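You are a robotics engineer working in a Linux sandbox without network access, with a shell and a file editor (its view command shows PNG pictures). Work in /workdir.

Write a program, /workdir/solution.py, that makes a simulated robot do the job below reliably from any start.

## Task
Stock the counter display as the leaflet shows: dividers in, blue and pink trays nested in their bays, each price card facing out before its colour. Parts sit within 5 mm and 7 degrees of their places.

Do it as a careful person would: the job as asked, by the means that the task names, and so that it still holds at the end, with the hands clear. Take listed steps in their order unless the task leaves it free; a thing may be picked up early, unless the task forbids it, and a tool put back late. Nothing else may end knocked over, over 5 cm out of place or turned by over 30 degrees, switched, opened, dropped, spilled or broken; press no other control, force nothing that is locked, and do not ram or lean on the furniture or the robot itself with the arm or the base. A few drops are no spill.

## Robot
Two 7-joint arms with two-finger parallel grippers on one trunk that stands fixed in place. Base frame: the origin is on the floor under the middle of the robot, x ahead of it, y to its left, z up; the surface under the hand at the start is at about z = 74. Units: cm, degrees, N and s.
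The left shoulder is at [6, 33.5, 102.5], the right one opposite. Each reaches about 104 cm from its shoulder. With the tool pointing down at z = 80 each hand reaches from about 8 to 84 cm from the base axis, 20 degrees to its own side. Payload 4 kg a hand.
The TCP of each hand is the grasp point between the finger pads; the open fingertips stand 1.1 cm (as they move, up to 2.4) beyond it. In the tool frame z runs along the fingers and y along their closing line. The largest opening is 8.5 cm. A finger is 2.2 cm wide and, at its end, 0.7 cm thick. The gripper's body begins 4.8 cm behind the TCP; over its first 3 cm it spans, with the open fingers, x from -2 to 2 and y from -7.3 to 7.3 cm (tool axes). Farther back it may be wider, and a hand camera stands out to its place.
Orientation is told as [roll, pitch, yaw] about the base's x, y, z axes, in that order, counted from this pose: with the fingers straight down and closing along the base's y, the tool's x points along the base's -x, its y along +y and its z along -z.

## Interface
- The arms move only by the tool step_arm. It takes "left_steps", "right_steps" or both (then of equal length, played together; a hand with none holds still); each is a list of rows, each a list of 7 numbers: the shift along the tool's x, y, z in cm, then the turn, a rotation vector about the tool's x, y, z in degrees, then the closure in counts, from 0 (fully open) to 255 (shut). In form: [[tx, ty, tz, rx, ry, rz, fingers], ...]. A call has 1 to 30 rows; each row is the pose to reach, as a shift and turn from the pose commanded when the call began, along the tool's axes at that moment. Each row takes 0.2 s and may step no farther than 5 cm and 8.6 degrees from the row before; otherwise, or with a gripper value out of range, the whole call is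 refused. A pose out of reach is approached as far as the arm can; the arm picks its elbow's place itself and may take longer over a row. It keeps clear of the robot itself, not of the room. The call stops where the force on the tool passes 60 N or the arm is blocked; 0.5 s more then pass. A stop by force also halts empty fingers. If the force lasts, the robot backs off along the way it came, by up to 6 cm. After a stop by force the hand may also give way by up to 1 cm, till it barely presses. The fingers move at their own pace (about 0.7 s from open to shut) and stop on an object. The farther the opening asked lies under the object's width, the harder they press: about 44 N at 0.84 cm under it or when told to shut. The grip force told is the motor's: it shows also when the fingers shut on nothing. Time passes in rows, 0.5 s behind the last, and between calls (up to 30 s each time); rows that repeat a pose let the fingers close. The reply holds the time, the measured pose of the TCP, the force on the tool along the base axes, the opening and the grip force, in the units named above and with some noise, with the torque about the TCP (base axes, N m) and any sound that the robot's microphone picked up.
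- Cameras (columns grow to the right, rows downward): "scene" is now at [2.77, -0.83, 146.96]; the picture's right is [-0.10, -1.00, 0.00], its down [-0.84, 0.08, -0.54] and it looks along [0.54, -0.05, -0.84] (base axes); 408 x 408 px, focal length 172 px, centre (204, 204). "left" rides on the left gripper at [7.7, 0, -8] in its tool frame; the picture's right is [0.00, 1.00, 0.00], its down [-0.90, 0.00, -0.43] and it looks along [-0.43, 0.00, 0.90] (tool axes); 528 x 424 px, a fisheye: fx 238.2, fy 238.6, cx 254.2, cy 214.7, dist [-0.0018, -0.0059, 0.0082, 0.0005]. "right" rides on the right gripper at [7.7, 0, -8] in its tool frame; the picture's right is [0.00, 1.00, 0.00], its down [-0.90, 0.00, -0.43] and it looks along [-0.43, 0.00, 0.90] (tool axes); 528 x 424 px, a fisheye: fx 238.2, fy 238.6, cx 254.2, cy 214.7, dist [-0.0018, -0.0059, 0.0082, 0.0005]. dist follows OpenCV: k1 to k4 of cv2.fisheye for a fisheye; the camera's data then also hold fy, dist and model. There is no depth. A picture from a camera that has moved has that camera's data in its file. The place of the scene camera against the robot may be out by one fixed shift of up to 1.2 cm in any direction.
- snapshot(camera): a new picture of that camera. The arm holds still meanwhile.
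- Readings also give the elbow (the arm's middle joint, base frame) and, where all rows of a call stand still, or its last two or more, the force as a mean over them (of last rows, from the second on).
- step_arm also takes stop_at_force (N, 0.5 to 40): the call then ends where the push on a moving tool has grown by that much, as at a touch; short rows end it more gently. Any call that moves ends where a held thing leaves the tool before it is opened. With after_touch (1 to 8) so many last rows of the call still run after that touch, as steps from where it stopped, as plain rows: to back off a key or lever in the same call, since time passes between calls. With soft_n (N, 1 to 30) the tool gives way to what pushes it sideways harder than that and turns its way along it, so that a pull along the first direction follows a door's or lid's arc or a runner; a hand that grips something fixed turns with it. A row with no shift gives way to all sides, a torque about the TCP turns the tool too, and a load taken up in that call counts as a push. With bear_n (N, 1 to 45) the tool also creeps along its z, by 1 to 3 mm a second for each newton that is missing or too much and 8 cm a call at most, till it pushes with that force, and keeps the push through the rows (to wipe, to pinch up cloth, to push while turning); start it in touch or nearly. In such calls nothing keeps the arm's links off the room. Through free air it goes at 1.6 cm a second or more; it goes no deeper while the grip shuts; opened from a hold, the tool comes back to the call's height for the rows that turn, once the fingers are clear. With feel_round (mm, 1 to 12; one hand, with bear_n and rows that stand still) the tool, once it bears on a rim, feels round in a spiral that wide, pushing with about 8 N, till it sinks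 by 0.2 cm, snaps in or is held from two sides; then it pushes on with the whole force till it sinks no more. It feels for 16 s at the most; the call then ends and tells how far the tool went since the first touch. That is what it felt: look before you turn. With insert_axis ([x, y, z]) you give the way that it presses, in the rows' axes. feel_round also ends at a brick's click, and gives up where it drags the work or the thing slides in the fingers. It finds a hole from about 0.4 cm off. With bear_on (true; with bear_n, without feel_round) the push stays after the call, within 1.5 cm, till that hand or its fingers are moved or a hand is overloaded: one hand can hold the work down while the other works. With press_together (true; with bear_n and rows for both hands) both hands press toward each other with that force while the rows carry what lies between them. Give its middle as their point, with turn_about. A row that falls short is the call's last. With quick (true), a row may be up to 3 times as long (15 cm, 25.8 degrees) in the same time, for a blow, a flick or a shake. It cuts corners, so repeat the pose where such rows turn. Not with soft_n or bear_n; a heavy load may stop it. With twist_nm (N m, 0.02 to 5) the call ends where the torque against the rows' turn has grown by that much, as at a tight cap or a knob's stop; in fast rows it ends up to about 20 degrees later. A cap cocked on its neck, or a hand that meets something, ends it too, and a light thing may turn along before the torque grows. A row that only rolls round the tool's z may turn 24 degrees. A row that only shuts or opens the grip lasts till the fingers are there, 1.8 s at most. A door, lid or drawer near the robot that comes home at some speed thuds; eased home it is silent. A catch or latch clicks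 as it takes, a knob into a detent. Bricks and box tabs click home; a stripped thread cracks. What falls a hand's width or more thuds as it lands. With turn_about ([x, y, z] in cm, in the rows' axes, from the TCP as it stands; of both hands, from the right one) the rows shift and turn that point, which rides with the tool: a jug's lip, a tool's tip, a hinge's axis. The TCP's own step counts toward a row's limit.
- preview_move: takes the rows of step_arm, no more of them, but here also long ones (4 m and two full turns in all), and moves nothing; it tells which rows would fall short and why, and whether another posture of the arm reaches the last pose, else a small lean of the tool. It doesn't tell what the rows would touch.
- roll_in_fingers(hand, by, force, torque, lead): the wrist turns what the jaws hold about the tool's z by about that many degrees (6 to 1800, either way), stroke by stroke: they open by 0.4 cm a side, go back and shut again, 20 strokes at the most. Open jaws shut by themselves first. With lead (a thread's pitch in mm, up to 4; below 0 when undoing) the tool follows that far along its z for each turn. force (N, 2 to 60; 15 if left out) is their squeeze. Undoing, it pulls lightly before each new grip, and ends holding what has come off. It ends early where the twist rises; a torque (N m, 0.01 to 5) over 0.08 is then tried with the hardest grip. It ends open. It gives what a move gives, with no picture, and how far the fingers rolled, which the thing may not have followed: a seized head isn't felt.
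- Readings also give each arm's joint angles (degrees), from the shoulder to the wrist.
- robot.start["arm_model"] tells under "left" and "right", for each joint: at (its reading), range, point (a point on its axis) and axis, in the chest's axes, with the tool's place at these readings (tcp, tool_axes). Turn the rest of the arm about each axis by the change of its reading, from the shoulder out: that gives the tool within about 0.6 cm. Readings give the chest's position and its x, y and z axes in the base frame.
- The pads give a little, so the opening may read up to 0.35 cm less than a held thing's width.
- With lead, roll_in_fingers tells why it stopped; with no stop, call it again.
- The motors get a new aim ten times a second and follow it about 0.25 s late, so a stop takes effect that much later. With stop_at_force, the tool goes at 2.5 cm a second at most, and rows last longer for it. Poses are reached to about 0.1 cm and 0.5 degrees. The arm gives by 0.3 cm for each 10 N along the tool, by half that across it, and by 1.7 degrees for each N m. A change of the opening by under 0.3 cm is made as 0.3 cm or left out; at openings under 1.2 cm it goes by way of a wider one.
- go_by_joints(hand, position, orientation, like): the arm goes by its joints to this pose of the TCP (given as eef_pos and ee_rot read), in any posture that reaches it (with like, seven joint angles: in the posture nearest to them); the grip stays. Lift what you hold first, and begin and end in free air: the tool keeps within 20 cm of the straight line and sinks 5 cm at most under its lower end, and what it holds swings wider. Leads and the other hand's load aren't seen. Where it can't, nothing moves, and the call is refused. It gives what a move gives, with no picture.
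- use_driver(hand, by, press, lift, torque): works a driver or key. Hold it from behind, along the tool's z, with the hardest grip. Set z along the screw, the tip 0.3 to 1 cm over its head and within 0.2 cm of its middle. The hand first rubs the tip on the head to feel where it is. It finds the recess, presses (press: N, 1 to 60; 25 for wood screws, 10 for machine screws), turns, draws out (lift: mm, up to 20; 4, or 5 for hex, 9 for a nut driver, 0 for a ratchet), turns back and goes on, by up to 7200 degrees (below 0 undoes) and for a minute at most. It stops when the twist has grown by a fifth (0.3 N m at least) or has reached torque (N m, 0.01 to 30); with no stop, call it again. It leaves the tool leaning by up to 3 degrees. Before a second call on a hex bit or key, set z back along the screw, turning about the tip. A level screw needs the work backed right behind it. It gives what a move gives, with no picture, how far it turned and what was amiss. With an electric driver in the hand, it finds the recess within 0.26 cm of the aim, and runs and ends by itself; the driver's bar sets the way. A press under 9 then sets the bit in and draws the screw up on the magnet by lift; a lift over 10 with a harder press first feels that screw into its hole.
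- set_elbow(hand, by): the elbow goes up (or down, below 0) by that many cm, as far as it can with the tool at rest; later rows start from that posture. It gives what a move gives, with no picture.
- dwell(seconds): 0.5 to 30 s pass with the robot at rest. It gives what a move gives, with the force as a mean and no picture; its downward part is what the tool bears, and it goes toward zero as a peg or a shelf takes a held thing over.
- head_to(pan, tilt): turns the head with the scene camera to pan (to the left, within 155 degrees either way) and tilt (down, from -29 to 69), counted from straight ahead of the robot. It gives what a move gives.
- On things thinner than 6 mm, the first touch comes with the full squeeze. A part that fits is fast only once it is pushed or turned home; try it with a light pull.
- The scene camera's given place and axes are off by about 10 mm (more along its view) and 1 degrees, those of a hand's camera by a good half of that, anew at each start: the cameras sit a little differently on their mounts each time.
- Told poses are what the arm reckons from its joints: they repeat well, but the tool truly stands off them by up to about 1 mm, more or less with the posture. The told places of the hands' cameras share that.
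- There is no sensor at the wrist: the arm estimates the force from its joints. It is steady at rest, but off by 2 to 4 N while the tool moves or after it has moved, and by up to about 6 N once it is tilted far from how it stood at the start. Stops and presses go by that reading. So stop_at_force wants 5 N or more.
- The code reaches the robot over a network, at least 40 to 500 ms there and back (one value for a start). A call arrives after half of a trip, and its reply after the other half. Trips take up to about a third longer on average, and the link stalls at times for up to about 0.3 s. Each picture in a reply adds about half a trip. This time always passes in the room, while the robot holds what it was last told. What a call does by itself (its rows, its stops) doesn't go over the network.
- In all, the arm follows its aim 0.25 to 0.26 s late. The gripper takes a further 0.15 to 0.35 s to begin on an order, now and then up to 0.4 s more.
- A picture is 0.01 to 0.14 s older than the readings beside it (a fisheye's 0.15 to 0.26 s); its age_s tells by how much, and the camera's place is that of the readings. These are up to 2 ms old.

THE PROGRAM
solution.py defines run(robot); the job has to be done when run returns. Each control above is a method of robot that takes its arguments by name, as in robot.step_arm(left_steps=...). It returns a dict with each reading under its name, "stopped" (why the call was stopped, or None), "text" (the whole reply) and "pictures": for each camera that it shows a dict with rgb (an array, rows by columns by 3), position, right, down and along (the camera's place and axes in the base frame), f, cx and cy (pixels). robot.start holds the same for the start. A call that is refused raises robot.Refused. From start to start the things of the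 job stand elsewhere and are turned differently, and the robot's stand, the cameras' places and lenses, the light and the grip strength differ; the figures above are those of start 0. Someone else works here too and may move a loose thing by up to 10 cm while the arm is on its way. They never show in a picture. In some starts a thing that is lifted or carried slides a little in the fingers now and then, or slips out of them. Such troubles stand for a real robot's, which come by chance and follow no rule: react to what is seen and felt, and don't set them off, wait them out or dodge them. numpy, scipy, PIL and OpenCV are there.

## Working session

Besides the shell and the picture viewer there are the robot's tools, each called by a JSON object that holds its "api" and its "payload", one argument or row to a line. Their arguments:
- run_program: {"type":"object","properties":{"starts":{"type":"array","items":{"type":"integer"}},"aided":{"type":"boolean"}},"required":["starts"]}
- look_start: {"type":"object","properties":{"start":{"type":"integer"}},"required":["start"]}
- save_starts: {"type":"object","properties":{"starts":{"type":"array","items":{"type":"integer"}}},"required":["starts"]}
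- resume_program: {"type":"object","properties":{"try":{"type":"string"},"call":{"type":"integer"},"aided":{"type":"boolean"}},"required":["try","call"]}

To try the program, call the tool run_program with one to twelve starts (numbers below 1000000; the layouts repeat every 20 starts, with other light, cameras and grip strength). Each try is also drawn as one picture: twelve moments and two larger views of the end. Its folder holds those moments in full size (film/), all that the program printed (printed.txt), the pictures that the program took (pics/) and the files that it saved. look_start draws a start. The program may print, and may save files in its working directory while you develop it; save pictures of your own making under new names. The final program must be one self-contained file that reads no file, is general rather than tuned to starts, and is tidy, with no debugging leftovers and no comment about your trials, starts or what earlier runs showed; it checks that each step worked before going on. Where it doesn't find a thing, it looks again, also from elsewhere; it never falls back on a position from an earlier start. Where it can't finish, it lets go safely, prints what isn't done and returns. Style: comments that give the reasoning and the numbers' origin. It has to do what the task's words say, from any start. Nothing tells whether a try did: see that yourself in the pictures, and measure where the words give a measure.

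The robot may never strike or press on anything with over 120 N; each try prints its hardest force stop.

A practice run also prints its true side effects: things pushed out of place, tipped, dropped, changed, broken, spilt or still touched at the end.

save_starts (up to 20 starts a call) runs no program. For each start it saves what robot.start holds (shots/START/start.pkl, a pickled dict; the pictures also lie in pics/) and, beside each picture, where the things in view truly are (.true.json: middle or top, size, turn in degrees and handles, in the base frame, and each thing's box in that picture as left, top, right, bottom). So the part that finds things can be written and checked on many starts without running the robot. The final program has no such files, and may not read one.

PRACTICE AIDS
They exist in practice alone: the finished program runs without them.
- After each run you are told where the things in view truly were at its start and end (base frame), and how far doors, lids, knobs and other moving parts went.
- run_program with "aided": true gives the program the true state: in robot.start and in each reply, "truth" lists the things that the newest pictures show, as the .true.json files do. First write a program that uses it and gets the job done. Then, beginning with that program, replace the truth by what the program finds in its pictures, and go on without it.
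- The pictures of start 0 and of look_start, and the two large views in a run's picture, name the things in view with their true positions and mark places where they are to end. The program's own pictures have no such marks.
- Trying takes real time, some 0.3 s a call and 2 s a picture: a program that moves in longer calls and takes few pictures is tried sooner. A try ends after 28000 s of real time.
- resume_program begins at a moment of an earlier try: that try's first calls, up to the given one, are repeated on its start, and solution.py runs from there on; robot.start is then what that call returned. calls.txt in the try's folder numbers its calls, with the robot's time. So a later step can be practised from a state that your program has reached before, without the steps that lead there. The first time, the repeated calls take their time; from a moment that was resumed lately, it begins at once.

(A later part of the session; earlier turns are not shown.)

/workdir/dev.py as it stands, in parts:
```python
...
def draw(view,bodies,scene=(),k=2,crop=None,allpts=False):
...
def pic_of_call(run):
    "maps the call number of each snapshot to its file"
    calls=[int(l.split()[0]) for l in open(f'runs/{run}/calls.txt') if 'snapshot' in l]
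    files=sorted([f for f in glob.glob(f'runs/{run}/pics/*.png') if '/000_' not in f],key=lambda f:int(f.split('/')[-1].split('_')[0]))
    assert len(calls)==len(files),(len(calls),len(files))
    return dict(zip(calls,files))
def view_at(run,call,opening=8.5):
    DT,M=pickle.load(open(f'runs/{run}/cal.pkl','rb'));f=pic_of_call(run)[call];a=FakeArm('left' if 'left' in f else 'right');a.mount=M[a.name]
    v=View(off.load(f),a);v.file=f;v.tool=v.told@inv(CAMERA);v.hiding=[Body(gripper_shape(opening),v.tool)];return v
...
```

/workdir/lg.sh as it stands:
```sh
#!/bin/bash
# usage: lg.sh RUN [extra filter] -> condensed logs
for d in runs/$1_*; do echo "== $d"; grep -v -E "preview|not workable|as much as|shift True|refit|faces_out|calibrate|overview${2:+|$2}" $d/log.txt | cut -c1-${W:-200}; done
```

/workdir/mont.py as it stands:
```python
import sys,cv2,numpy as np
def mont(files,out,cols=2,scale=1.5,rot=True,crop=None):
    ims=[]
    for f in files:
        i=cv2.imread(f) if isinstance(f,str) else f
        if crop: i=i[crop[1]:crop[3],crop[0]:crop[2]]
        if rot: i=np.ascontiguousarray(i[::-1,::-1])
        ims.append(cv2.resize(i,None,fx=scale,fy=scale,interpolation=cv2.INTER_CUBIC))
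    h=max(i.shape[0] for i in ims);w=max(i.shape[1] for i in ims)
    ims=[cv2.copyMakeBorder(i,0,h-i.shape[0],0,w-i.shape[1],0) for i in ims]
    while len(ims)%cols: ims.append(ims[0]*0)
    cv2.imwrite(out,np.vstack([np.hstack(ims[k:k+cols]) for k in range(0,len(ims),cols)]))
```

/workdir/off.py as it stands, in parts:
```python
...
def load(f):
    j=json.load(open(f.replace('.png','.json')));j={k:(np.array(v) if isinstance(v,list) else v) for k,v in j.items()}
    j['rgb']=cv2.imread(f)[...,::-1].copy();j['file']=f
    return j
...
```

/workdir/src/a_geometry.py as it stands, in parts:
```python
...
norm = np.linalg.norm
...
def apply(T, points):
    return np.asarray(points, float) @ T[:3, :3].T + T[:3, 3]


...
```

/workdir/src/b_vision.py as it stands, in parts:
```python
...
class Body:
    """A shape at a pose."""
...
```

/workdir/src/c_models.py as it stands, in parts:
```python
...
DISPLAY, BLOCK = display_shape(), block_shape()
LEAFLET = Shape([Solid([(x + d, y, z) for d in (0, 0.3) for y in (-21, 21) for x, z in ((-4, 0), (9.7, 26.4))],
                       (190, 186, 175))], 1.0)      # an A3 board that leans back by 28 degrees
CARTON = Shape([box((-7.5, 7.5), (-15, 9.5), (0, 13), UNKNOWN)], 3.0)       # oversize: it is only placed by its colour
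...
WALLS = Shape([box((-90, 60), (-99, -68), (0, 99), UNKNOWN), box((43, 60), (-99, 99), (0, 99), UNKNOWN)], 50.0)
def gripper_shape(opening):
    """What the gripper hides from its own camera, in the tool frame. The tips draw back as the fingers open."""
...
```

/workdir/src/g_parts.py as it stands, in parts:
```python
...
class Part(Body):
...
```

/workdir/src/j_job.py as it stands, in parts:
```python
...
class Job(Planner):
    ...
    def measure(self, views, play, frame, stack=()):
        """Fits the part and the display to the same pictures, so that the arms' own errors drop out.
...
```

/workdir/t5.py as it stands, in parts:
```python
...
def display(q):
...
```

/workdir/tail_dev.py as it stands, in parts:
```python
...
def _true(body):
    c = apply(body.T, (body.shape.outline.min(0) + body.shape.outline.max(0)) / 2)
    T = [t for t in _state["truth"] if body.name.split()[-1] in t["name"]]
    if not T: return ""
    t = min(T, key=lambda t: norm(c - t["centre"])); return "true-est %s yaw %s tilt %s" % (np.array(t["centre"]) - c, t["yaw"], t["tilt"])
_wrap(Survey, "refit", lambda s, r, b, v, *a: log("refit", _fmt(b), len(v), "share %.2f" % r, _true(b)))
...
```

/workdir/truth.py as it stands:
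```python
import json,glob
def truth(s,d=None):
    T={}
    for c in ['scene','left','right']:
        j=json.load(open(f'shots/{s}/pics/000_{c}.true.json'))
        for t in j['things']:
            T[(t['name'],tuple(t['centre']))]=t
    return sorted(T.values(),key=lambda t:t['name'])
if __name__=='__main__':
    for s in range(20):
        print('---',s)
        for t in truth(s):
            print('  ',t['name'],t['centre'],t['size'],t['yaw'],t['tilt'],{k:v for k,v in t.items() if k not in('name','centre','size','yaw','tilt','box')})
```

{"api": "run_program", "payload": {
  "starts": [10,4],
  "aided": true
}}

```text
start 10: the program ran to its end; ended at 1188 s after 592 calls; force stops 0; side effects: none; picture: runs/015_start10/film.png
truly, at the start (base frame, cm): shelf divider middle [32.5, -3.6, 76.5], turned -77.0 degrees; shelf divider middle [39.2, 0.8, 76.5], turned -88.0 degrees; shelf divider middle [44.0, 1.1, 76.5], turned -87.0 degrees; snack tray middle [68.6, 22.3, 75.9], turned -93.0 degrees; snack tray middle [48.3, -47.9, 75.9], turned -53.0 degrees; snack tray middle [40.5, 44.9, 75.9], turned -78.0 degrees; snack tray middle [65.2, -24.7, 75.9], turned -90.0 degrees; snack tray middle [49.2, 24.2, 75.9], turned -87.0 degrees; snack tray middle [45.8, -30.8, 75.9], turned -96.0 degrees; snack tray middle [61.4, 41.9, 75.9], turned 56.0 degrees; price card middle [66.6, -41.9, 77.1], turned -94.0 degrees; price card middle [61.7, -41.6, 77.1], turned -94.0 degrees; counter display middle [57.7, -2.0, 79.0], turned -90.0 degrees
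truly, at the end (base frame, cm): shelf divider middle [58.0, 10.8, 78.7], turned 180.0 degrees; shelf divider middle [58.1, -14.8, 78.7], turned 0.0 degrees; shelf divider middle [58.1, -2.0, 78.7], turned 0.0 degrees; snack tray middle [58.1, 4.5, 79.2], turned -90.0 degrees; snack tray middle [58.1, 4.4, 79.8], turned -90.0 degrees; snack tray middle [58.0, 4.5, 78.1], turned 90.0 degrees; snack tray middle [58.0, 4.5, 78.7], turned -90.0 degrees; snack tray middle [57.9, -8.3, 78.7], turned -90.0 degrees; snack tray middle [57.9, -8.3, 78.1], turned -90.0 degrees; snack tray middle [57.9, -8.3, 79.2], turned 90.0 degrees; price card middle [47.9, 4.5, 76.9], turned -90.0 degrees; price card middle [48.0, -8.3, 76.9], turned -90.0 degrees
the divider is not where it was; looking again
the divider is not where it was; looking again
the pink tray is not where it was; looking again
the pink tray does not stay still in the fingers; looking again
The display is stocked.

start 4: the program ran to its end; ended at 947 s after 462 calls; force stops 0; side effects: none; picture: runs/015_start4/film.png
truly, at the start (base frame, cm): shelf divider middle [31.2, -18.6, 76.5], turned -91.0 degrees; shelf divider middle [36.8, 0.0, 76.5], turned -84.0 degrees; shelf divider middle [43.1, -6.5, 76.5], turned -79.0 degrees; snack tray middle [63.0, 24.5, 75.9], turned -108.0 degrees; snack tray middle [51.1, -49.3, 75.9], turned 100.0 degrees; snack tray middle [44.2, 43.1, 75.9], turned 20.0 degrees; snack tray middle [64.3, -28.6, 75.9], turned -90.0 degrees; snack tray middle [38.9, 22.3, 75.9], turned -84.0 degrees; snack tray middle [43.6, -26.6, 75.9], turned -95.0 degrees; snack tray middle [73.0, 44.5, 75.9], turned -174.0 degrees; price card middle [74.8, -41.2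, 77.1], turned -91.0 degrees; price card middle [69.8, -41.1, 77.1], turned -91.0 degrees; counter display middle [57.7, -2.0, 79.0], turned -90.0 degrees; leaflet middle [86.5, 7.2, 87.3], turned -90.0 degrees
truly, at the end (base frame, cm): shelf divider middle [58.0, 10.8, 78.7], turned 0.0 degrees; shelf divider middle [58.1, -2.0, 78.7], turned 0.0 degrees; shelf divider middle [58.0, -14.8, 78.7], turned 0.0 degrees; snack tray middle [57.8, 4.5, 79.2], turned -89.0 degrees; snack tray middle [57.8, 4.5, 78.7], turned 91.0 degrees; snack tray middle [57.8, 4.5, 78.1], turned 91.0 degrees; snack tray middle [57.8, 4.5, 79.8], turned -89.0 degrees; snack tray middle [58.0, -8.4, 78.1], turned 90.0 degrees; snack tray middle [58.1, -8.4, 78.7], turned 90.0 degrees; snack tray middle [58.1, -8.3, 79.2], turned 90.0 degrees; price card middle [48.0, 4.5, 76.9], turned -90.0 degrees; price card middle [48.0, -8.3, 76.9], turned -90.0 degrees
the pink tray is not where it was; looking again
the pink card is not where it was; looking again
The display is stocked.
```

```bash
cd /workdir; W=210 ./lg.sh 015 'short|filled|elbow' | sed 's/  */ /g; s/true-est/te/; s/\[ /[/g' | cut -c1-170; grep -h elbow runs/015_start10/log.txt | head -5
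```

```text
== runs/015_start10
152 279 choose (divider[89.57 68.48 74.05 -0.02 -0.01 179.91], left, 23, place[0. -12.8 2.2], 10.62)
155 285 carry_out RAISED Trouble('the divider is not where it was')
155 285 free_hand
155 285 review [89.57 68.46 74.05]
172 319 choose (divider[39. 0.97 74.05 0.04 0.05 91.52], right, 0, place[0. -12.8 2.2], 5.53)
187 350 held: [-0. 0.01 0.04 0.01 -0.13 0.01] D [0. 0.01 0.02 -0.07] share 0.90/0.85 fits 1 te [0.06 -0.01 -0.03] yaw 0.0 tilt 0 
190 353 held: [-0.05 0. -0.06 0. -0.09 0. ] D [0.01 -0.02 0.01 -0. ] share 0.98/0.82 fits 1 te [0.16 -0.01 -0.12] yaw 0.0 tilt 0 
196 363 seated: [-0.03 -0.06 -0.06 -0.56 -0.21 -0.31] D [-0.03 0.02 -0.05 -0.02] share 0.99/0.83 fits 1 te [0.14 -0.03 -0.02] yaw 0.0 tilt 0 est [0.07 -12.76 2.19]
202 374 choose (divider[43.89 1.44 74.05 0.01 0.02 92.83], right, 0, place[0. 0. 2.2], 6.76)
217 403 held: [-0.07 0.03 -0.06 -0. 0.17 0.02] D [-0.02 -0.07 0.05 0.06] share 0.95/0.86 fits 1 te [0.11 0.02 -0.18] yaw 0.0 tilt 0 
220 406 held: [-0.06 0.01 0.06 0. 0.11 0.01] D [-0. 0.03 0.01 -0.04] share 0.99/0.85 fits 1 te [0.1 0.06 -0.12] yaw 0.0 tilt 0 
226 416 seated: [0.03 -0.02 -0.07 -0.13 -0.25 -0.32] D [-0.03 -0. -0.05 0.06] share 0.98/0.84 fits 1 te [0.2 0.01 -0.03] yaw 0.0 tilt 0 est [0. 0.02 2.19]
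230 423 choose (divider[42.91 5.98 74.05 -0. 0. 104.65], left, 0, place[0. 12.8 2.2], 4.36)
234 433 carry_out RAISED Trouble('the divider is not where it was')
234 433 free_hand
234 433 review [42.9 5.98 74.05]
250 466 choose (divider[32.45 -3.65 74.05 0.03 0.04 102.7 ], right, 0, place[0. 12.8 2.2], 5.04)
266 503 held: [-0.04 0.02 -0.06 0. -0.31 0.02] D [0.02 0. 0.08 0.01] share 0.95/0.82 fits 1 te [0.09 0.01 -0.15] yaw 180.0 tilt 0 
269 506 held: [0. 0.01 0.01 -0. 0.24 0. ] D [-0.02 0. 0.03 -0.05] share 0.97/0.83 fits 1 te [0.1 -0. -0.14] yaw 180.0 tilt 0 
275 516 seated: [0. -0. -0.01 -0.28 0.18 -0.17] D [0.03 0.02 -0.03 0.07] share 0.96/0.86 fits 1 te [0.06 0.01 -0.14] yaw 180.0 tilt 0 est [-0.01 12.78 2.22]
284 539 choose (blue tray[40.66 44.9 74.06 0.11 0.07 12.27], left, 21, place[0. 6.4 2.2], 5.57)
297 567 held: [-0.09 0. 0.15 -1.56 0.14 0.45] D [0.06 -0.02 -0.06 0.02] share 0.73/0.52 fits 1 te [0.04 0.04 -0. ] yaw 90.0 tilt 2 
299 569 held: [0.09 -0.01 0. -0.27 -0.6 -0.16] D [-0.02 0.05 -0.11 -0.03] share 0.73/0.65 fits 1 te [-0.03 -0.02 0.05] yaw 90.0 tilt 0 
305 583 seated: [-0.11 0.09 0.19 1.01 1.2 -1.01] D [0.05 -0.03 0.09 0.01] share 0.96/0.85 fits 1 te [-0.04 0.13 -0.1 ] yaw 90.0 tilt 0 est [0.06 6.34 2.3 ]
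307 583 choose (pink tray[45.64 -30.73 74.08 0.11 0.04 173.92], left, 21, place[0. -6.4 2.2], 5.34)
318 602 held: [-0.11 -0.03 0.24 -1.22 -0.27 0.37] D [-0.01 0. -0.03 -0.01] share 0.78/0.77 fits 1 te [-0.07 0.01 0.04] yaw -90.0 tilt 2 
320 605 held: [-0.01 -0.01 0.05 -0.17 -0.41 0.1 ] D [0.01 0.03 -0.04 -0. ] share 0.75/0.78 fits 1 te [-0.09 0.02 0.03] yaw -90.0 tilt 1 
326 618 seated: [0.09 0.03 0.01 0.35 0.43 -0.15] D [-0.03 -0.03 0.03 -0. ] share 0.98/0.86 fits 1 te [0. -0.02 0.05] yaw -90.0 tilt 0 est [-0.06 -6.4 2.18]
330 625 choose (blue tray[65.01 -24.73 74.1 -0.19 -0.15 -0.66], left, 7, place[0. 6.4 2.8], 7.68)
342 650 held: [-0.08 -0. 0.04 -1.33 0.41 -0.04] D [0.02 0.05 -0.06 0. ] share 0.68/0.75 fits 1 te [0.15 0.07 -0.19] yaw -90.0 tilt 2 
344 652 held: [0.04 -0.01 0.06 -0.5 -1.13 0.07] D [-0. -0.04 0.01 0.02] share 0.68/0.58 fits 1 te [0.12 0.06 -0.06] yaw -90.0 tilt 1 
349 664 seated: [0.08 0.12 -0.03 -0.45 -0.6 -0.78] D [-0.03 -0.02 0.06 -0.05] share 0.94/0.92 fits 1 te [-0.08 -0.04 0.12] yaw -90.0 tilt 0 est [0.11 6.53 2.72]
353 670 choose (pink tray[49.24 23.99 74.07 0.15 0.1 3.16], right, 0, place[0. -6.4 2.8], 7.75)
364 692 held: [-0.03 -0.05 0.06 1.43 -0.29 -0.29] D [-0.02 -0.02 0.03 0.03] share 0.87/0.71 fits 1 te [0.08 0.02 -0. ] yaw -90.0 tilt 2 
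366 694 held: [-0.01 0.04 0.15 0.23 -0.67 -0.11] D [-0.01 -0.04 0.01 -0.08] share 0.78/0.73 fits 1 te [0.01 0.06 0.05] yaw -90.0 tilt 1 
371 706 seated: [0.04 0.05 -0.08 0.49 -0.41 0.73] D [-0.01 0.03 0.03 0.09] share 0.91/0.89 fits 1 te [0.06 0.04 0.07] yaw -90.0 tilt 0 est [0.04 -6.38 2.69]
373 706 choose (blue tray[68.59 22.02 74.11 -0.17 -0.12 177.37], right, 14, place[0. 6.4 3.4], 7.16)
384 725 held: [-0.04 -0.06 0.12 1.18 -0.43 -0.3 ] D [-0.06 -0.01 0.01 -0.08] share 0.76/0.83 fits 1 te [0.08 0.1 -0.08] yaw -90.0 tilt 2 
386 728 held: [0.03 0.03 -0.01 0.2 0.06 0.11] D [0.01 0.03 0.01 0.01] share 0.69/0.77 fits 1 te [0.12 0.08 -0.05] yaw -90.0 tilt 1 
391 739 seated: [-0.06 -0.05 -0.08 -0.26 0.18 0.21] D [0.01 -0.06 -0.04 0.02] share 0.96/0.85 fits 1 te [0.04 0.08 -0.07] yaw -90.0 tilt 0 est [0.05 6.52 3.35]
395 746 choose (pink tray[61.5 41.78 74.07 -0.05 -0.11 145.89], left, 21, place[0. -6.4 3.4], 7.51)
399 759 carry_out RAISED Trouble('the pink tray is not where it was')
399 759 free_hand
399 759 review [61.58 41.69 74.07]
413 785 choose (pink tray[70.41 38.49 74.08 -0.15 0.01 146.69], left, 14, place[0. -6.4 3.4], 8.61)
424 807 held: [0.1 0.01 -0.3 -0.59 1.24 -0.08] D [0.11 0.01 -0.05 -0.05] share 0.63/0.77 fits 1 te [0.09 -0.33 -0.68] yaw 90.0 tilt 2 
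426 809 held: [0.14 -0. -0.31 -1.17 0.38 -0.1 ] D [0.04 0.01 -0.02 0.03] share 0.64/0.75 fits 1 te [0.24 -0.51 -1.06] yaw 89.0 tilt 3 
428 811 held: [0.08 -0.02 -0.3 -1.06 0.77 -0.19] D [-0.02 -0.11 0.01 -0.01] share 0.65/0.73 fits 1 te [0.32 -0.67 -1.49] yaw 89.0 tilt 4 
430 813 held: [0.11 0.01 -0.24 -0.75 0.47 0.15] D [0.01 0.03 -0.01 -0.01] share 0.61/0.73 fits 1 te [0.29 -0.92 -1.87] yaw 89.0 tilt 5 
432 815 held: [0.16 0.02 -0.41 -0.18 1.02 0.08] D [0.01 -0.04 0.01 -0.02] share 0.08/0.66 fits 25 te [0.42 -1.12 -2.25] yaw 88.0 tilt 6 
432 815 carry_out RAISED Trouble('the pink tray does not stay still in the fingers')
432 815 free_hand
437 836 shift False off [-0.12 -0.11 1.83 -0.1 0.41 -0.23] z 1.77 open 0.44 j [-18. 48. 4. 92. -45. 37. 1.]
440 846 shift False off [0.01 -0.05 1.76 -0.21 0.12 0.15] z 1.69 open 0.44 j [-18. 48. 4. 93. -45. 36. 1.]
443 855 shift False off [-0.05 0.03 1.82 0.1 0.41 0.07] z 1.75 open 0.44 j [-19. 48. 3. 92. -44. 36. 1.]
446 864 shift False off [0.03 -0.07 1.79 -0.01 0.21 0.16] z 1.72 open 0.44 j [-19. 48. 3. 92. -44. 36. 0.]
449 873 shift False off [-0.11 -0.05 1.79 -0.2 0.42 -0.33] z 1.73 open 0.44 j [-19. 48. 3. 92. -44. 36. 0.]
452 882 shift False off [-0. 0.03 1.76 -0.12 -0.09 0.14] z 1.69 open 0.44 j [-19. 48. 3. 93. -44. 36. -0.]
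455 889 review [70.27 38.75 80.49]
468 909 choose (pink tray[68.88 37.75 74.11 -0.21 0.11 141.77], left, 21, place[0. -6.4 3.4], 8.39)
479 934 held: [-0.11 -0.02 0.17 -1.84 -0.25 0.48] D [-0.02 0.18 -0.01 0.01] share 0.78/0.77 fits 1 te [0.03 -0.04 0.03] yaw 90.0 tilt 2 
481 936 held: [0.02 -0.01 0.09 0.49 -0.19 -0.07] D [-0.01 0. -0.01 0.08] share 0.61/0.74 fits 1 te [-0.01 -0. 0.07] yaw 90.0 tilt 0 
486 948 seated: [0.51 -0.02 0.43 -0.22 -2.89 -0.12] D [0.03 0.04 0.02 -0.01] share 0.95/0.88 fits 1 te [-0.17 -0.02 0.24] yaw 90.0 tilt 4 est [-0.54 -6.41 3.81]
486 948 slide_tray [58.02 -8.36 77.41]
495 973 seated: [-0.07 0.06 0.1 0.2 -0.17 -0.06] D [-0.14 -0.04 0.01 0.01] share 0.82/0.81 fits 1 te [-0.19 0.11 -0.16] yaw 90.0 tilt 0 est [0.2 -6.42 3.49]
497 973 choose (blue tray[48.21 -47.85 74.05 -0.06 0.12 37.05], right, 0, place[0. 6.4 4. ], 6.00)
509 1004 held: [-0.1 -0.04 0.18 1.38 -0.19 -0.36] D [0.02 -0.03 0.03 0.02] share 0.71/0.80 fits 1 te [0.02 0.08 -0.01] yaw -90.0 tilt 2 
511 1006 held: [-0.02 0. 0.14 -0.24 0.49 0.18] D [-0.03 0.02 0.04 -0.11] share 0.63/0.80 fits 1 te [-0.04 0.04 0.11] yaw -90.0 tilt 1 
516 1018 seated: [0.06 0.07 0. 0.25 -0.14 0.14] D [0.01 -0.07 0.01 0.05] share 0.97/0.82 fits 1 te [0.12 -0.05 -0.14] yaw -90.0 tilt 0 est [0.06 6.54 3.99]
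518 1018 choose (blue card[66.52 -41.82 74.86 0.12 0.81 -3.87], right, 0, place[-10.06 6.4 0.6 ], 5.17)
534 1052 held: [0.02 0.04 -0.04 -0.01 -0.17 0.01] D [0.03 -0.07 -0.01 0.04] share 0.93/0.76 fits 1 te [0.12 0.07 -0.08] yaw -180.0 tilt 0 
537 1059 held: [0. -0.04 -0.01 0.01 0.04 -0.01] D [0.03 0.12 0.05 0.23] share 0.88/0.75 fits 1 te [0.05 0.04 -0.1 ] yaw -90.0 tilt 0 
551 1093 seated: [-0.03 0.04 -0.02 -0.75 2.58 -0.89] D [0.03 0.03 -0.03 -0.23] share 0.63/0.82 fits 1 te [-0.07 0.07 -0.11] yaw -90.0 tilt 0 est [-10.15 6.37 0.62]
556 1102 choose (pink card[61.64 -41.52 74.88 -0.03 -0.65 -3.71], right, 0, place[-10.06 -6.4 0.6 ], 4.29)
571 1131 held: [0.03 0.01 -0.07 -0. -0.08 0. ] D [-0.1 -0.08 -0. 0.05] share 0.90/0.70 fits 1 te [0.08 -0.01 -0.11] yaw 180.0 tilt 0 
574 1138 held: [0. -0.01 0. 0. -0. -0. ] D [0.03 0.08 0.04 -0.09] share 0.88/0.69 fits 1 te [0.08 0.09 -0.23] yaw -90.0 tilt 0 
588 1176 seated: [-0. -0.03 -0. 0.13 -0.25 -0.23] D [-0.04 -0.07 -0.09 0.11] share 0.68/0.84 fits 1 te [0.17 0.09 -0.13] yaw -90.0 tilt 0 est [-10.03 -6.34 0.69]
592 1187 cpu 70.984825585
== runs/015_start4
 79 143 choose (divider[43.09 -6.48 73.99 -0.05 -0.03 101.24], right, 0, place[0. -12.8 2.2], 4.95)
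 94 173 held: [-0.02 0. -0.07 -0. 0.03 0.01] D [-0.05 -0.02 0.01 -0.03] share 0.96/0.87 fits 1 te [0.06 -0.03 -0.03] yaw 0.0 tilt 0 
 97 176 held: [-0.04 0.01 0.01 0. 0.1 0.01] D [0.02 0. 0.04 -0.07] share 0.95/0.86 fits 1 te [0.02 -0. 0. ] yaw 0.0 tilt 0 
103 186 seated: [0.03 -0.04 -0.03 -0.22 0.02 -0.12] D [-0.04 0.03 -0.05 0.03] share 0.97/0.89 fits 1 te [0.05 -0.07 -0.01] yaw 0.0 tilt 0 est [0.01 -12.78 2.22]
108 197 choose (divider[36.9 0.1 73.99 -0.22 -0.23 96.18], right, 0, place[0. 0. 2.2], 4.52)
123 224 held: [-0. 0. 0.08 -0. 0.39 0. ] D [-0.01 -0. -0.01 0.07] share 0.98/0.86 fits 1 te [0. 0.01 -0.01] yaw 0.0 tilt 0 
126 228 held: [-0.16 0.01 0.05 0.01 0.32 0.01] D [-0.05 -0.07 -0. -0.06] share 0.94/0.83 fits 1 te [0.17 0.01 0. ] yaw 0.0 tilt 0 
132 237 seated: [-0.09 -0.02 -0.05 -0.23 -0.02 -0.2 ] D [0.03 0.02 -0.02 0.08] share 0.98/0.83 fits 1 te [0.08 0.01 0.08] yaw 0.0 tilt 0 est [0.06 -0. 2.16]
136 244 choose (divider[31.18 -18.57 74. -0.02 -0.04 88.96], left, 0, place[0. 12.8 2.2], 4.71)
152 279 held: [0.16 -0.01 -0.08 0.01 0.1 0. ] D [0.11 0.02 0.01 -0.07] share 0.91/0.84 fits 1 te [-0.13 0.05 -0.07] yaw 0.0 tilt 0 
155 282 held: [-0.07 0.01 0.01 0. -0.01 0.01] D [-0.03 -0.02 -0.01 0.04] share 0.78/0.80 fits 1 te [-0.09 -0.03 0. ] yaw 0.0 tilt 0 
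161 292 seated: [0.02 -0.06 0.03 0.1 0.09 0.01] D [-0. -0.01 -0. 0.06] share 0.90/0.90 fits 1 te [-0.04 -0.07 0.01] yaw 0.0 tilt 0 est [-0. 12.87 2.23]
166 302 choose (blue tray[44.36 43.22 74. 0.11 0.03 110.4 ], left, 21, place[0. 6.4 2.2], 5.05)
179 335 held: [-0.1 0. 0.07 -1.95 -0.07 0.48] D [0.06 0.02 0.02 -0.04] share 0.79/0.61 fits 1 te [0.01 0.04 0.02] yaw 90.0 tilt 2 
181 337 held: [0.06 -0.01 0.02 0. -0.32 -0.09] D [-0.04 -0.02 0.02 -0.06] share 0.76/0.76 fits 1 te [-0.02 0.04 0.02] yaw 90.0 tilt 0 
187 351 seated: [0. 0.08 0.13 0.54 0.31 -0.49] D [0. -0.08 0.05 0. ] share 0.97/0.82 fits 1 te [-0.07 0.07 -0.08] yaw 90.0 tilt 0 est [-0. 6.4 2.28]
189 351 choose (pink tray[39.25 22.38 74. 0.17 0.01 6.04], left, 21, place[0. -6.4 2.2], 4.78)
202 380 held: [-0.09 0.01 -0.1 -1.63 0.54 0.03] D [0.02 0.06 -0.03 0.12] share 0.67/0.75 fits 1 te [0.12 0.15 -0.18] yaw 90.0 tilt 2 
204 383 held: [0.03 0. -0.06 -0.91 -1.02 -0.07] D [0.02 0. 0.01 -0.11] share 0.72/0.79 fits 1 te [0.14 0.1 -0.06] yaw 90.0 tilt 1 
206 392 shift False off [-0. 0.04 0.3 -0.27 0.11 0.13] z 2.38 open 0.4 j [50. 47. -9. 94. 61. 36. -15.]
209 396 seated: [-0.14 0.11 0.14 -0.08 0.02 -0.21] D [-0.06 -0.03 0.08 0.12] share 0.96/0.91 fits 1 te [0.07 0.14 -0.11] yaw 90.0 tilt 0 est [0.19 -6.48 2.26]
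213 403 choose (blue tray[51.16 -49.18 74. -0.06 0.03 9.45], right, 0, place[0. 6.4 2.8], 7.22)
226 441 held: [-0.09 0.02 -0.01 2.15 -0.12 0.16] D [-0.07 0.11 -0.06 -0.14] share 0.80/0.77 fits 1 te [0.01 -0.04 -0.02] yaw 90.0 tilt 2 
228 444 held: [0.04 0.01 -0.03 0.14 -0.03 0.12] D [0.01 -0.02 -0.01 0.05] share 0.77/0.74 fits 1 te [0.09 -0.04 -0.01] yaw 90.0 tilt 0 
233 455 seated: [0.08 -0. 0. -0.03 -0.17 -0.35] D [-0.02 -0.01 0.01 -0.04] share 0.99/0.91 fits 1 te [0.03 -0.04 0.02] yaw 89.0 tilt 0 est [0.1 6.41 2.79]
238 464 choose (pink tray[43.64 -26.44 74.02 -0.19 0.34 174.61], left, 21, place[0. -6.4 2.8], 6.75)
241 471 carry_out RAISED Trouble('the pink tray is not where it was')
241 471 free_hand
241 471 review [43.75 -26.5 74.02]
256 499 choose (pink tray[39.98 -35.14 74.02 -0.14 0. -1.38], right, 16, place[0. -6.4 2.8], 7.12)
268 526 held: [-0.06 0.03 0.42 1.14 1.01 0.02] D [0.06 -0.02 -0.02 -0.02] share 0.74/0.68 fits 1 te [-0.19 0.08 0.3 ] yaw 90.0 tilt 2 
270 528 held: [0.02 -0. -0.16 0.48 -0.46 -0.1 ] D [0.01 -0.04 0.01 0.02] share 0.75/0.72 fits 1 te [-0.06 0.01 0.2 ] yaw 90.0 tilt 1 
275 541 seated: [-0.03 -0.03 -0.04 -0.34 0.38 0.41] D [-0.04 0.04 0.01 -0.02] share 0.98/0.89 fits 1 te [-0.04 0.01 0.07] yaw 90.0 tilt 0 est [0.08 -6.42 2.75]
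279 547 choose (blue tray[63.09 24.49 74.03 -0.15 -0.31 161.78], left, 25, place[0. 6.4 3.4], 8.61)
291 574 held: [0.09 -0.1 0.38 -1.93 -0.57 1.35] D [0.06 -0.05 -0.02 0.02] share 0.88/0.73 fits 10 te [-0.24 -0.17 0.14] yaw -90.0 tilt 3 
293 579 held: [-0.05 -0.01 0.05 -0.26 -0.07 0.35] D [-0.02 -0.03 0. -0.04] share 0.88/0.73 fits 1 te [-0.32 -0.2 0.15] yaw -90.0 tilt 1 
295 587 shift False off [0.02 0.01 0.41 0.21 -0.15 0.17] z 4.44 open 0.4 j [50. 44. -6. 98. 54. 52. -10.]
298 591 held: [0.03 -0.03 -0.06 -0.07 -0.08 0.08] D [0.03 0.03 -0. 0.03] share 0.84/0.72 fits 1 te [-0.26 -0.18 0.13] yaw -89.0 tilt 1 
300 594 held: [-0.02 -0.04 0.04 -0.18 0.14 -0.14] D [0.03 0.04 -0.06 0.04] share 0.88/0.64 fits 1 te [-0.26 -0.17 0.15] yaw -89.0 tilt 1 
302 602 shift False off [0. -0.01 0.4 -0.14 -0.06 0.08] z 4.45 open 0.4 j [50. 44. -6. 98. 54. 52. -10.]
305 606 seated: [0.08 0.05 0.15 -0.65 -0.33 1.19] D [-0.02 -0.09 0.08 -0.04] share 0.94/0.85 fits 1 te [-0.25 0.16 -0.16] yaw -89.0 tilt 0 est [-0.06 6.44 3.48]
307 606 choose (pink tray[73.09 44.5 74.03 0.03 -0.19 95.85], left, 8, place[0. -6.4 3.4], 8.94)
318 629 held: [-0.1 0.01 0.02 -1.62 -0.53 0.26] D [0.03 0.03 0.01 0.12] share 0.73/0.77 fits 1 te [-0.11 0.08 0.02] yaw 90.0 tilt 2 
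320 632 held: [0.02 -0. -0.03 0.24 0.41 -0.19] D [-0.03 0.02 0.02 -0. ] share 0.72/0.75 fits 1 te [-0.11 0.1 -0.05] yaw 90.0 tilt 1 
325 643 seated: [0.11 0.05 0.01 0.05 -0.39 -0.18] D [0.01 -0.01 0.03 -0.07] share 0.97/0.92 fits 1 te [-0.06 0.08 -0.11] yaw 90.0 tilt 0 est [0.1 -6.34 3.38]
329 650 choose (blue tray[64.31 -28.52 74.01 -0.18 -0.23 -0.17], right, 2, place[0. 6.4 4. ], 8.74)
341 677 held: [-0.08 0.01 0.05 1.79 -0.19 -0.44] D [-0.11 0.11 -0.08 -0.01] share 0.88/0.74 fits 1 te [0.07 0.03 0.04] yaw -90.0 tilt 2 
343 680 held: [-0.01 -0.01 -0.04 0.33 0.07 0.03] D [-0.02 -0.01 -0.01 -0.05] share 0.89/0.73 fits 1 te [0.12 0.1 0.03] yaw -90.0 tilt 0 
348 691 seated: [-0.16 0.1 0.06 -0.01 -0.53 0.82] D [0. -0.06 0. -0.01] share 0.97/0.89 fits 1 te [-0. -0.07 -0.1 ] yaw -89.0 tilt 0 est [-0.16 6.55 4.06]
351 693 choose (blue card[74.81 -41.18 74.82 0.09 0.46 -1.51], right, 1, place[-10.06 6.4 0.6 ], 8.07)
366 724 held: [0. 0.03 0.06 -0.01 0.39 0. ] D [0.06 -0.02 0.01 0.13] share 0.93/0.80 fits 1 te [0. 0.02 0.05] yaw 180.0 tilt 0 
369 731 held: [-0.01 -0.01 -0. -0. -0.02 -0. ] D [0.05 0.03 0.02 0.1 ] share 0.96/0.66 fits 1 te [-0.03 -0.01 0.06] yaw -90.0 tilt 0 
371 736 shift False off [0.02 0.02 1.19 0.05 0.05 0.08] z 2.20 open 0.14 j [24. 52. -34. 78. 31. 60. 26.]
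375 742 held: [0.04 0. -0.01 0.01 -0.25 -0. ] D [-0.05 -0.02 0. -0.12] share 0.91/0.80 fits 1 te [-0.05 0.06 0.12] yaw -180.0 tilt 0 
378 749 held: [-0. -0.01 -0. -0. -0. -0. ] D [0.02 0.01 0.03 0.05] share 0.96/0.67 fits 1 te [-0.04 -0.01 -0. ] yaw -90.0 tilt 0 
392 784 seated: [0.05 0.01 0.19 -0.55 0.64 -0.56] D [0.03 -0.02 0.04 -0.13] share 0.73/0.85 fits 5 te [-0.06 0.04 -0.24] yaw -90.0 tilt 0 est [-10.05 6.41 0.75]
397 796 choose (pink card[69.84 -41.08 74.81 0.03 -0.15 -1.49], right, 0, place[-10.06 -6.4 0.6 ], 4.67)
400 801 carry_out RAISED Trouble('the pink card is not where it was')
400 801 free_hand
400 801 review [69.79 -41.05 74.81]
425 843 choose (pink card[69.37 -41.01 74.79 0.08 0.6 -2.48], right, 18, place[-10.06 -6.4 0.6 ], 5.76)
440 874 held: [-0.08 0. -0.02 0. 0.53 0. ] D [-0.07 0. -0. 0.1 ] share 0.91/0.76 fits 1 te [0.04 0.03 -0.02] yaw 180.0 tilt 0 
443 882 held: [0.01 0.01 0. -0. 0.03 0.01] D [0.06 0.01 -0.01 -0.05] share 0.98/0.68 fits 1 te [0. 0.01 -0.01] yaw -90.0 tilt 1 
458 920 seated: [0.25 0.11 0.07 0.92 -3.38 0.57] D [-0.07 -0. -0.01 0.02] share 0.52/0.80 fits 25 te [-0.09 -0.02 -0.14] yaw -90.0 tilt 0 est [-9.75 -6.28 0.68]
462 947 cpu 67.25912486899999
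  1     2    elbow left [-24.6, 11.2, -50.8, 89.7, 8.7, 83.2, 153.3] time: 2.5
  1     2    !!  ['left hand out of reach, approached as far as the arm can: row 1'] time: 2.5 | left_eef_pos: [40.25, 22.27, 109.3] | left_ee_rot: [0.0, 0.0, 0.1] | left_contact_force: [0.0, -0.1, 0.9] | left_moment: [-0.04, -0.03, -0.07] | left_opening: 8.52 | left_gripper_force: 0.1 | left_joint angles: [-24.6, 11.2, -50.8, 89.7, 8.7, 83.2, 153.3] | left_elbow: [12.57, 36.9, 143.9] | left hand out of reach, approached as far as the arm can: row 1 | right_eef_pos: [44.71, -10.55, 103.81] | right_ee_rot: [0.0, 0.0, 0.1] | right_contact_force: [0.3, 0.0, 0.2] | right_moment: [0.02, 0.12, -0.03] | right_opening: 8.52 | right_gripper_force: 0.1 | right_joint angles: [8.0, 23.1, -32.9, 82.9, 12.6, 77.7, 138.6] | right_elbow: [22.1, -31.4, 141.32] | chest position: [0.0, -0.0, 102.47] | chest axes: [[1.0, 0.0, 0.0], [0.0, 1.0, 0.0], [0.0, 0.0, 1.0]] | head pan, tilt: [-0.5, 56.5]
  8    13    elbow left [-28.8, 29.3, -33.3, 66.0, 15.7, 88.8, 143.5] time: 13.0
  8    13    !!  ['left hand out of reach, approached as far as the arm can: row 1'] time: 13.0 | left_eef_pos: [55.02, 41.97, 107.99] | left_ee_rot: [-0.1, -0.2, 35.1] | left_contact_force: [0.2, -1.1, 1.2] | left_moment: [0.08, -0.07, -0.13] | left_opening: 8.52 | left_gripper_force: 0.1 | left_joint angles: [-28.8, 29.3, -33.3, 66.0, 15.7, 88.8, 143.5] | left_elbow: [23.51, 43.29, 139.29] | left hand out of reach, approached as far as the arm can: row 1 | right_eef_pos: [44.71, -10.55, 103.81] | right_ee_rot: [0.0, 0.0, 0.1] | right_contact_force: [0.1, 0.1, -0.7] | right_moment: [0.14, 0.09, -0.2] | right_opening: 8.52 | right_gripper_force: 0.0 | right_joint angles: [8.0, 23.1, -32.9, 82.9, 12.6, 77.7, 138.6] | right_elbow: [22.1, -31.4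, 141.32] | chest position: [0.0, -0.0, 102.47] | chest axes: [[1.0, 0.0, 0.0], [0.0, 1.0, 0.0], [0.0, 0.0, 1.0]] | head pan, tilt: [-0.5, 56.5]
 15    25    elbow right [17.2, 20.9, -18.6, 83.3, 6.7, 76.8, 143.9] time: 24.7
```

```bash
cd /workdir && cat > replay.py <<'E'
from dev import *
class R0:
    class Refused(Exception): pass
    start=pickle.load(open('shots/0/start.pkl','rb'))
def measures(run): return pickle.load(open(f'runs/{run}/measures.pkl','rb'))
def rebuild(run,m):
    job=Job(R0);K={k.name:k for k in job.kinds};S={'display':DISPLAY,'walls':WALLS,'leaflet':LEAFLET,'carton':CARTON,'block':BLOCK};B={}
    for name,num,T,pl in m['bodies']:
        b=Part(K[name],T) if name in K else Body(S[name],T,name)
        if pl: b.place=job.places[pl-1]
        B[num]=b;job.bodies.append(b)
    job.display=job.bodies[0];job.table=job.display.T[2,3];job.part=B[m['part']]
    P=pic_of_call(run);calls=[c for c in P if c<=m['call']][-len(m['views']):];V=[]
    for c,(an,T,hid) in zip(calls,m['views']):
        v=view_at(run,c);v.T=T;v.hiding=[Body(gripper_shape(o),h) for h,o in hid];V.append(v)
    return job,V,[B[n] for n in m['stack']]
def err(part,m):
    c=apply(part.T,(part.shape.outline.min(0)+part.shape.outline.max(0))/2)
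    T=[t for t in m['truth'] if part.name.split()[-1] in t['name']]
    return np.array(min(T,key=lambda t:norm(c-t['centre']))['centre'])-c if T else np.zeros(3)
def at(run,call): 
    m=[m for m in measures(run) if m['call']==call][0];return (m,*rebuild(run,m))
E
cat > t26.py <<'E'
from replay import *
ims=[]
for run,call in (('015_start10',424),('015_start10',430),('015_start4',291),('015_start10',479)):
    m,job,V,st=at(run,call);job.measure(V,m['play'],m['frame'],st);print(err(job.part,m))
    ims.append(draw(V[0],[job.part],job.bodies,k=1.4))
cv2.imwrite('v/a.png',np.vstack([np.hstack(ims[:2]),np.hstack(ims[2:])]))
E
python3 t26.py
```

```text
[ 0.089 -0.331 -0.68 ]
[ 0.287 -0.924 -1.865]
[-0.243 -0.169  0.144]
[ 0.028 -0.039  0.026]
```

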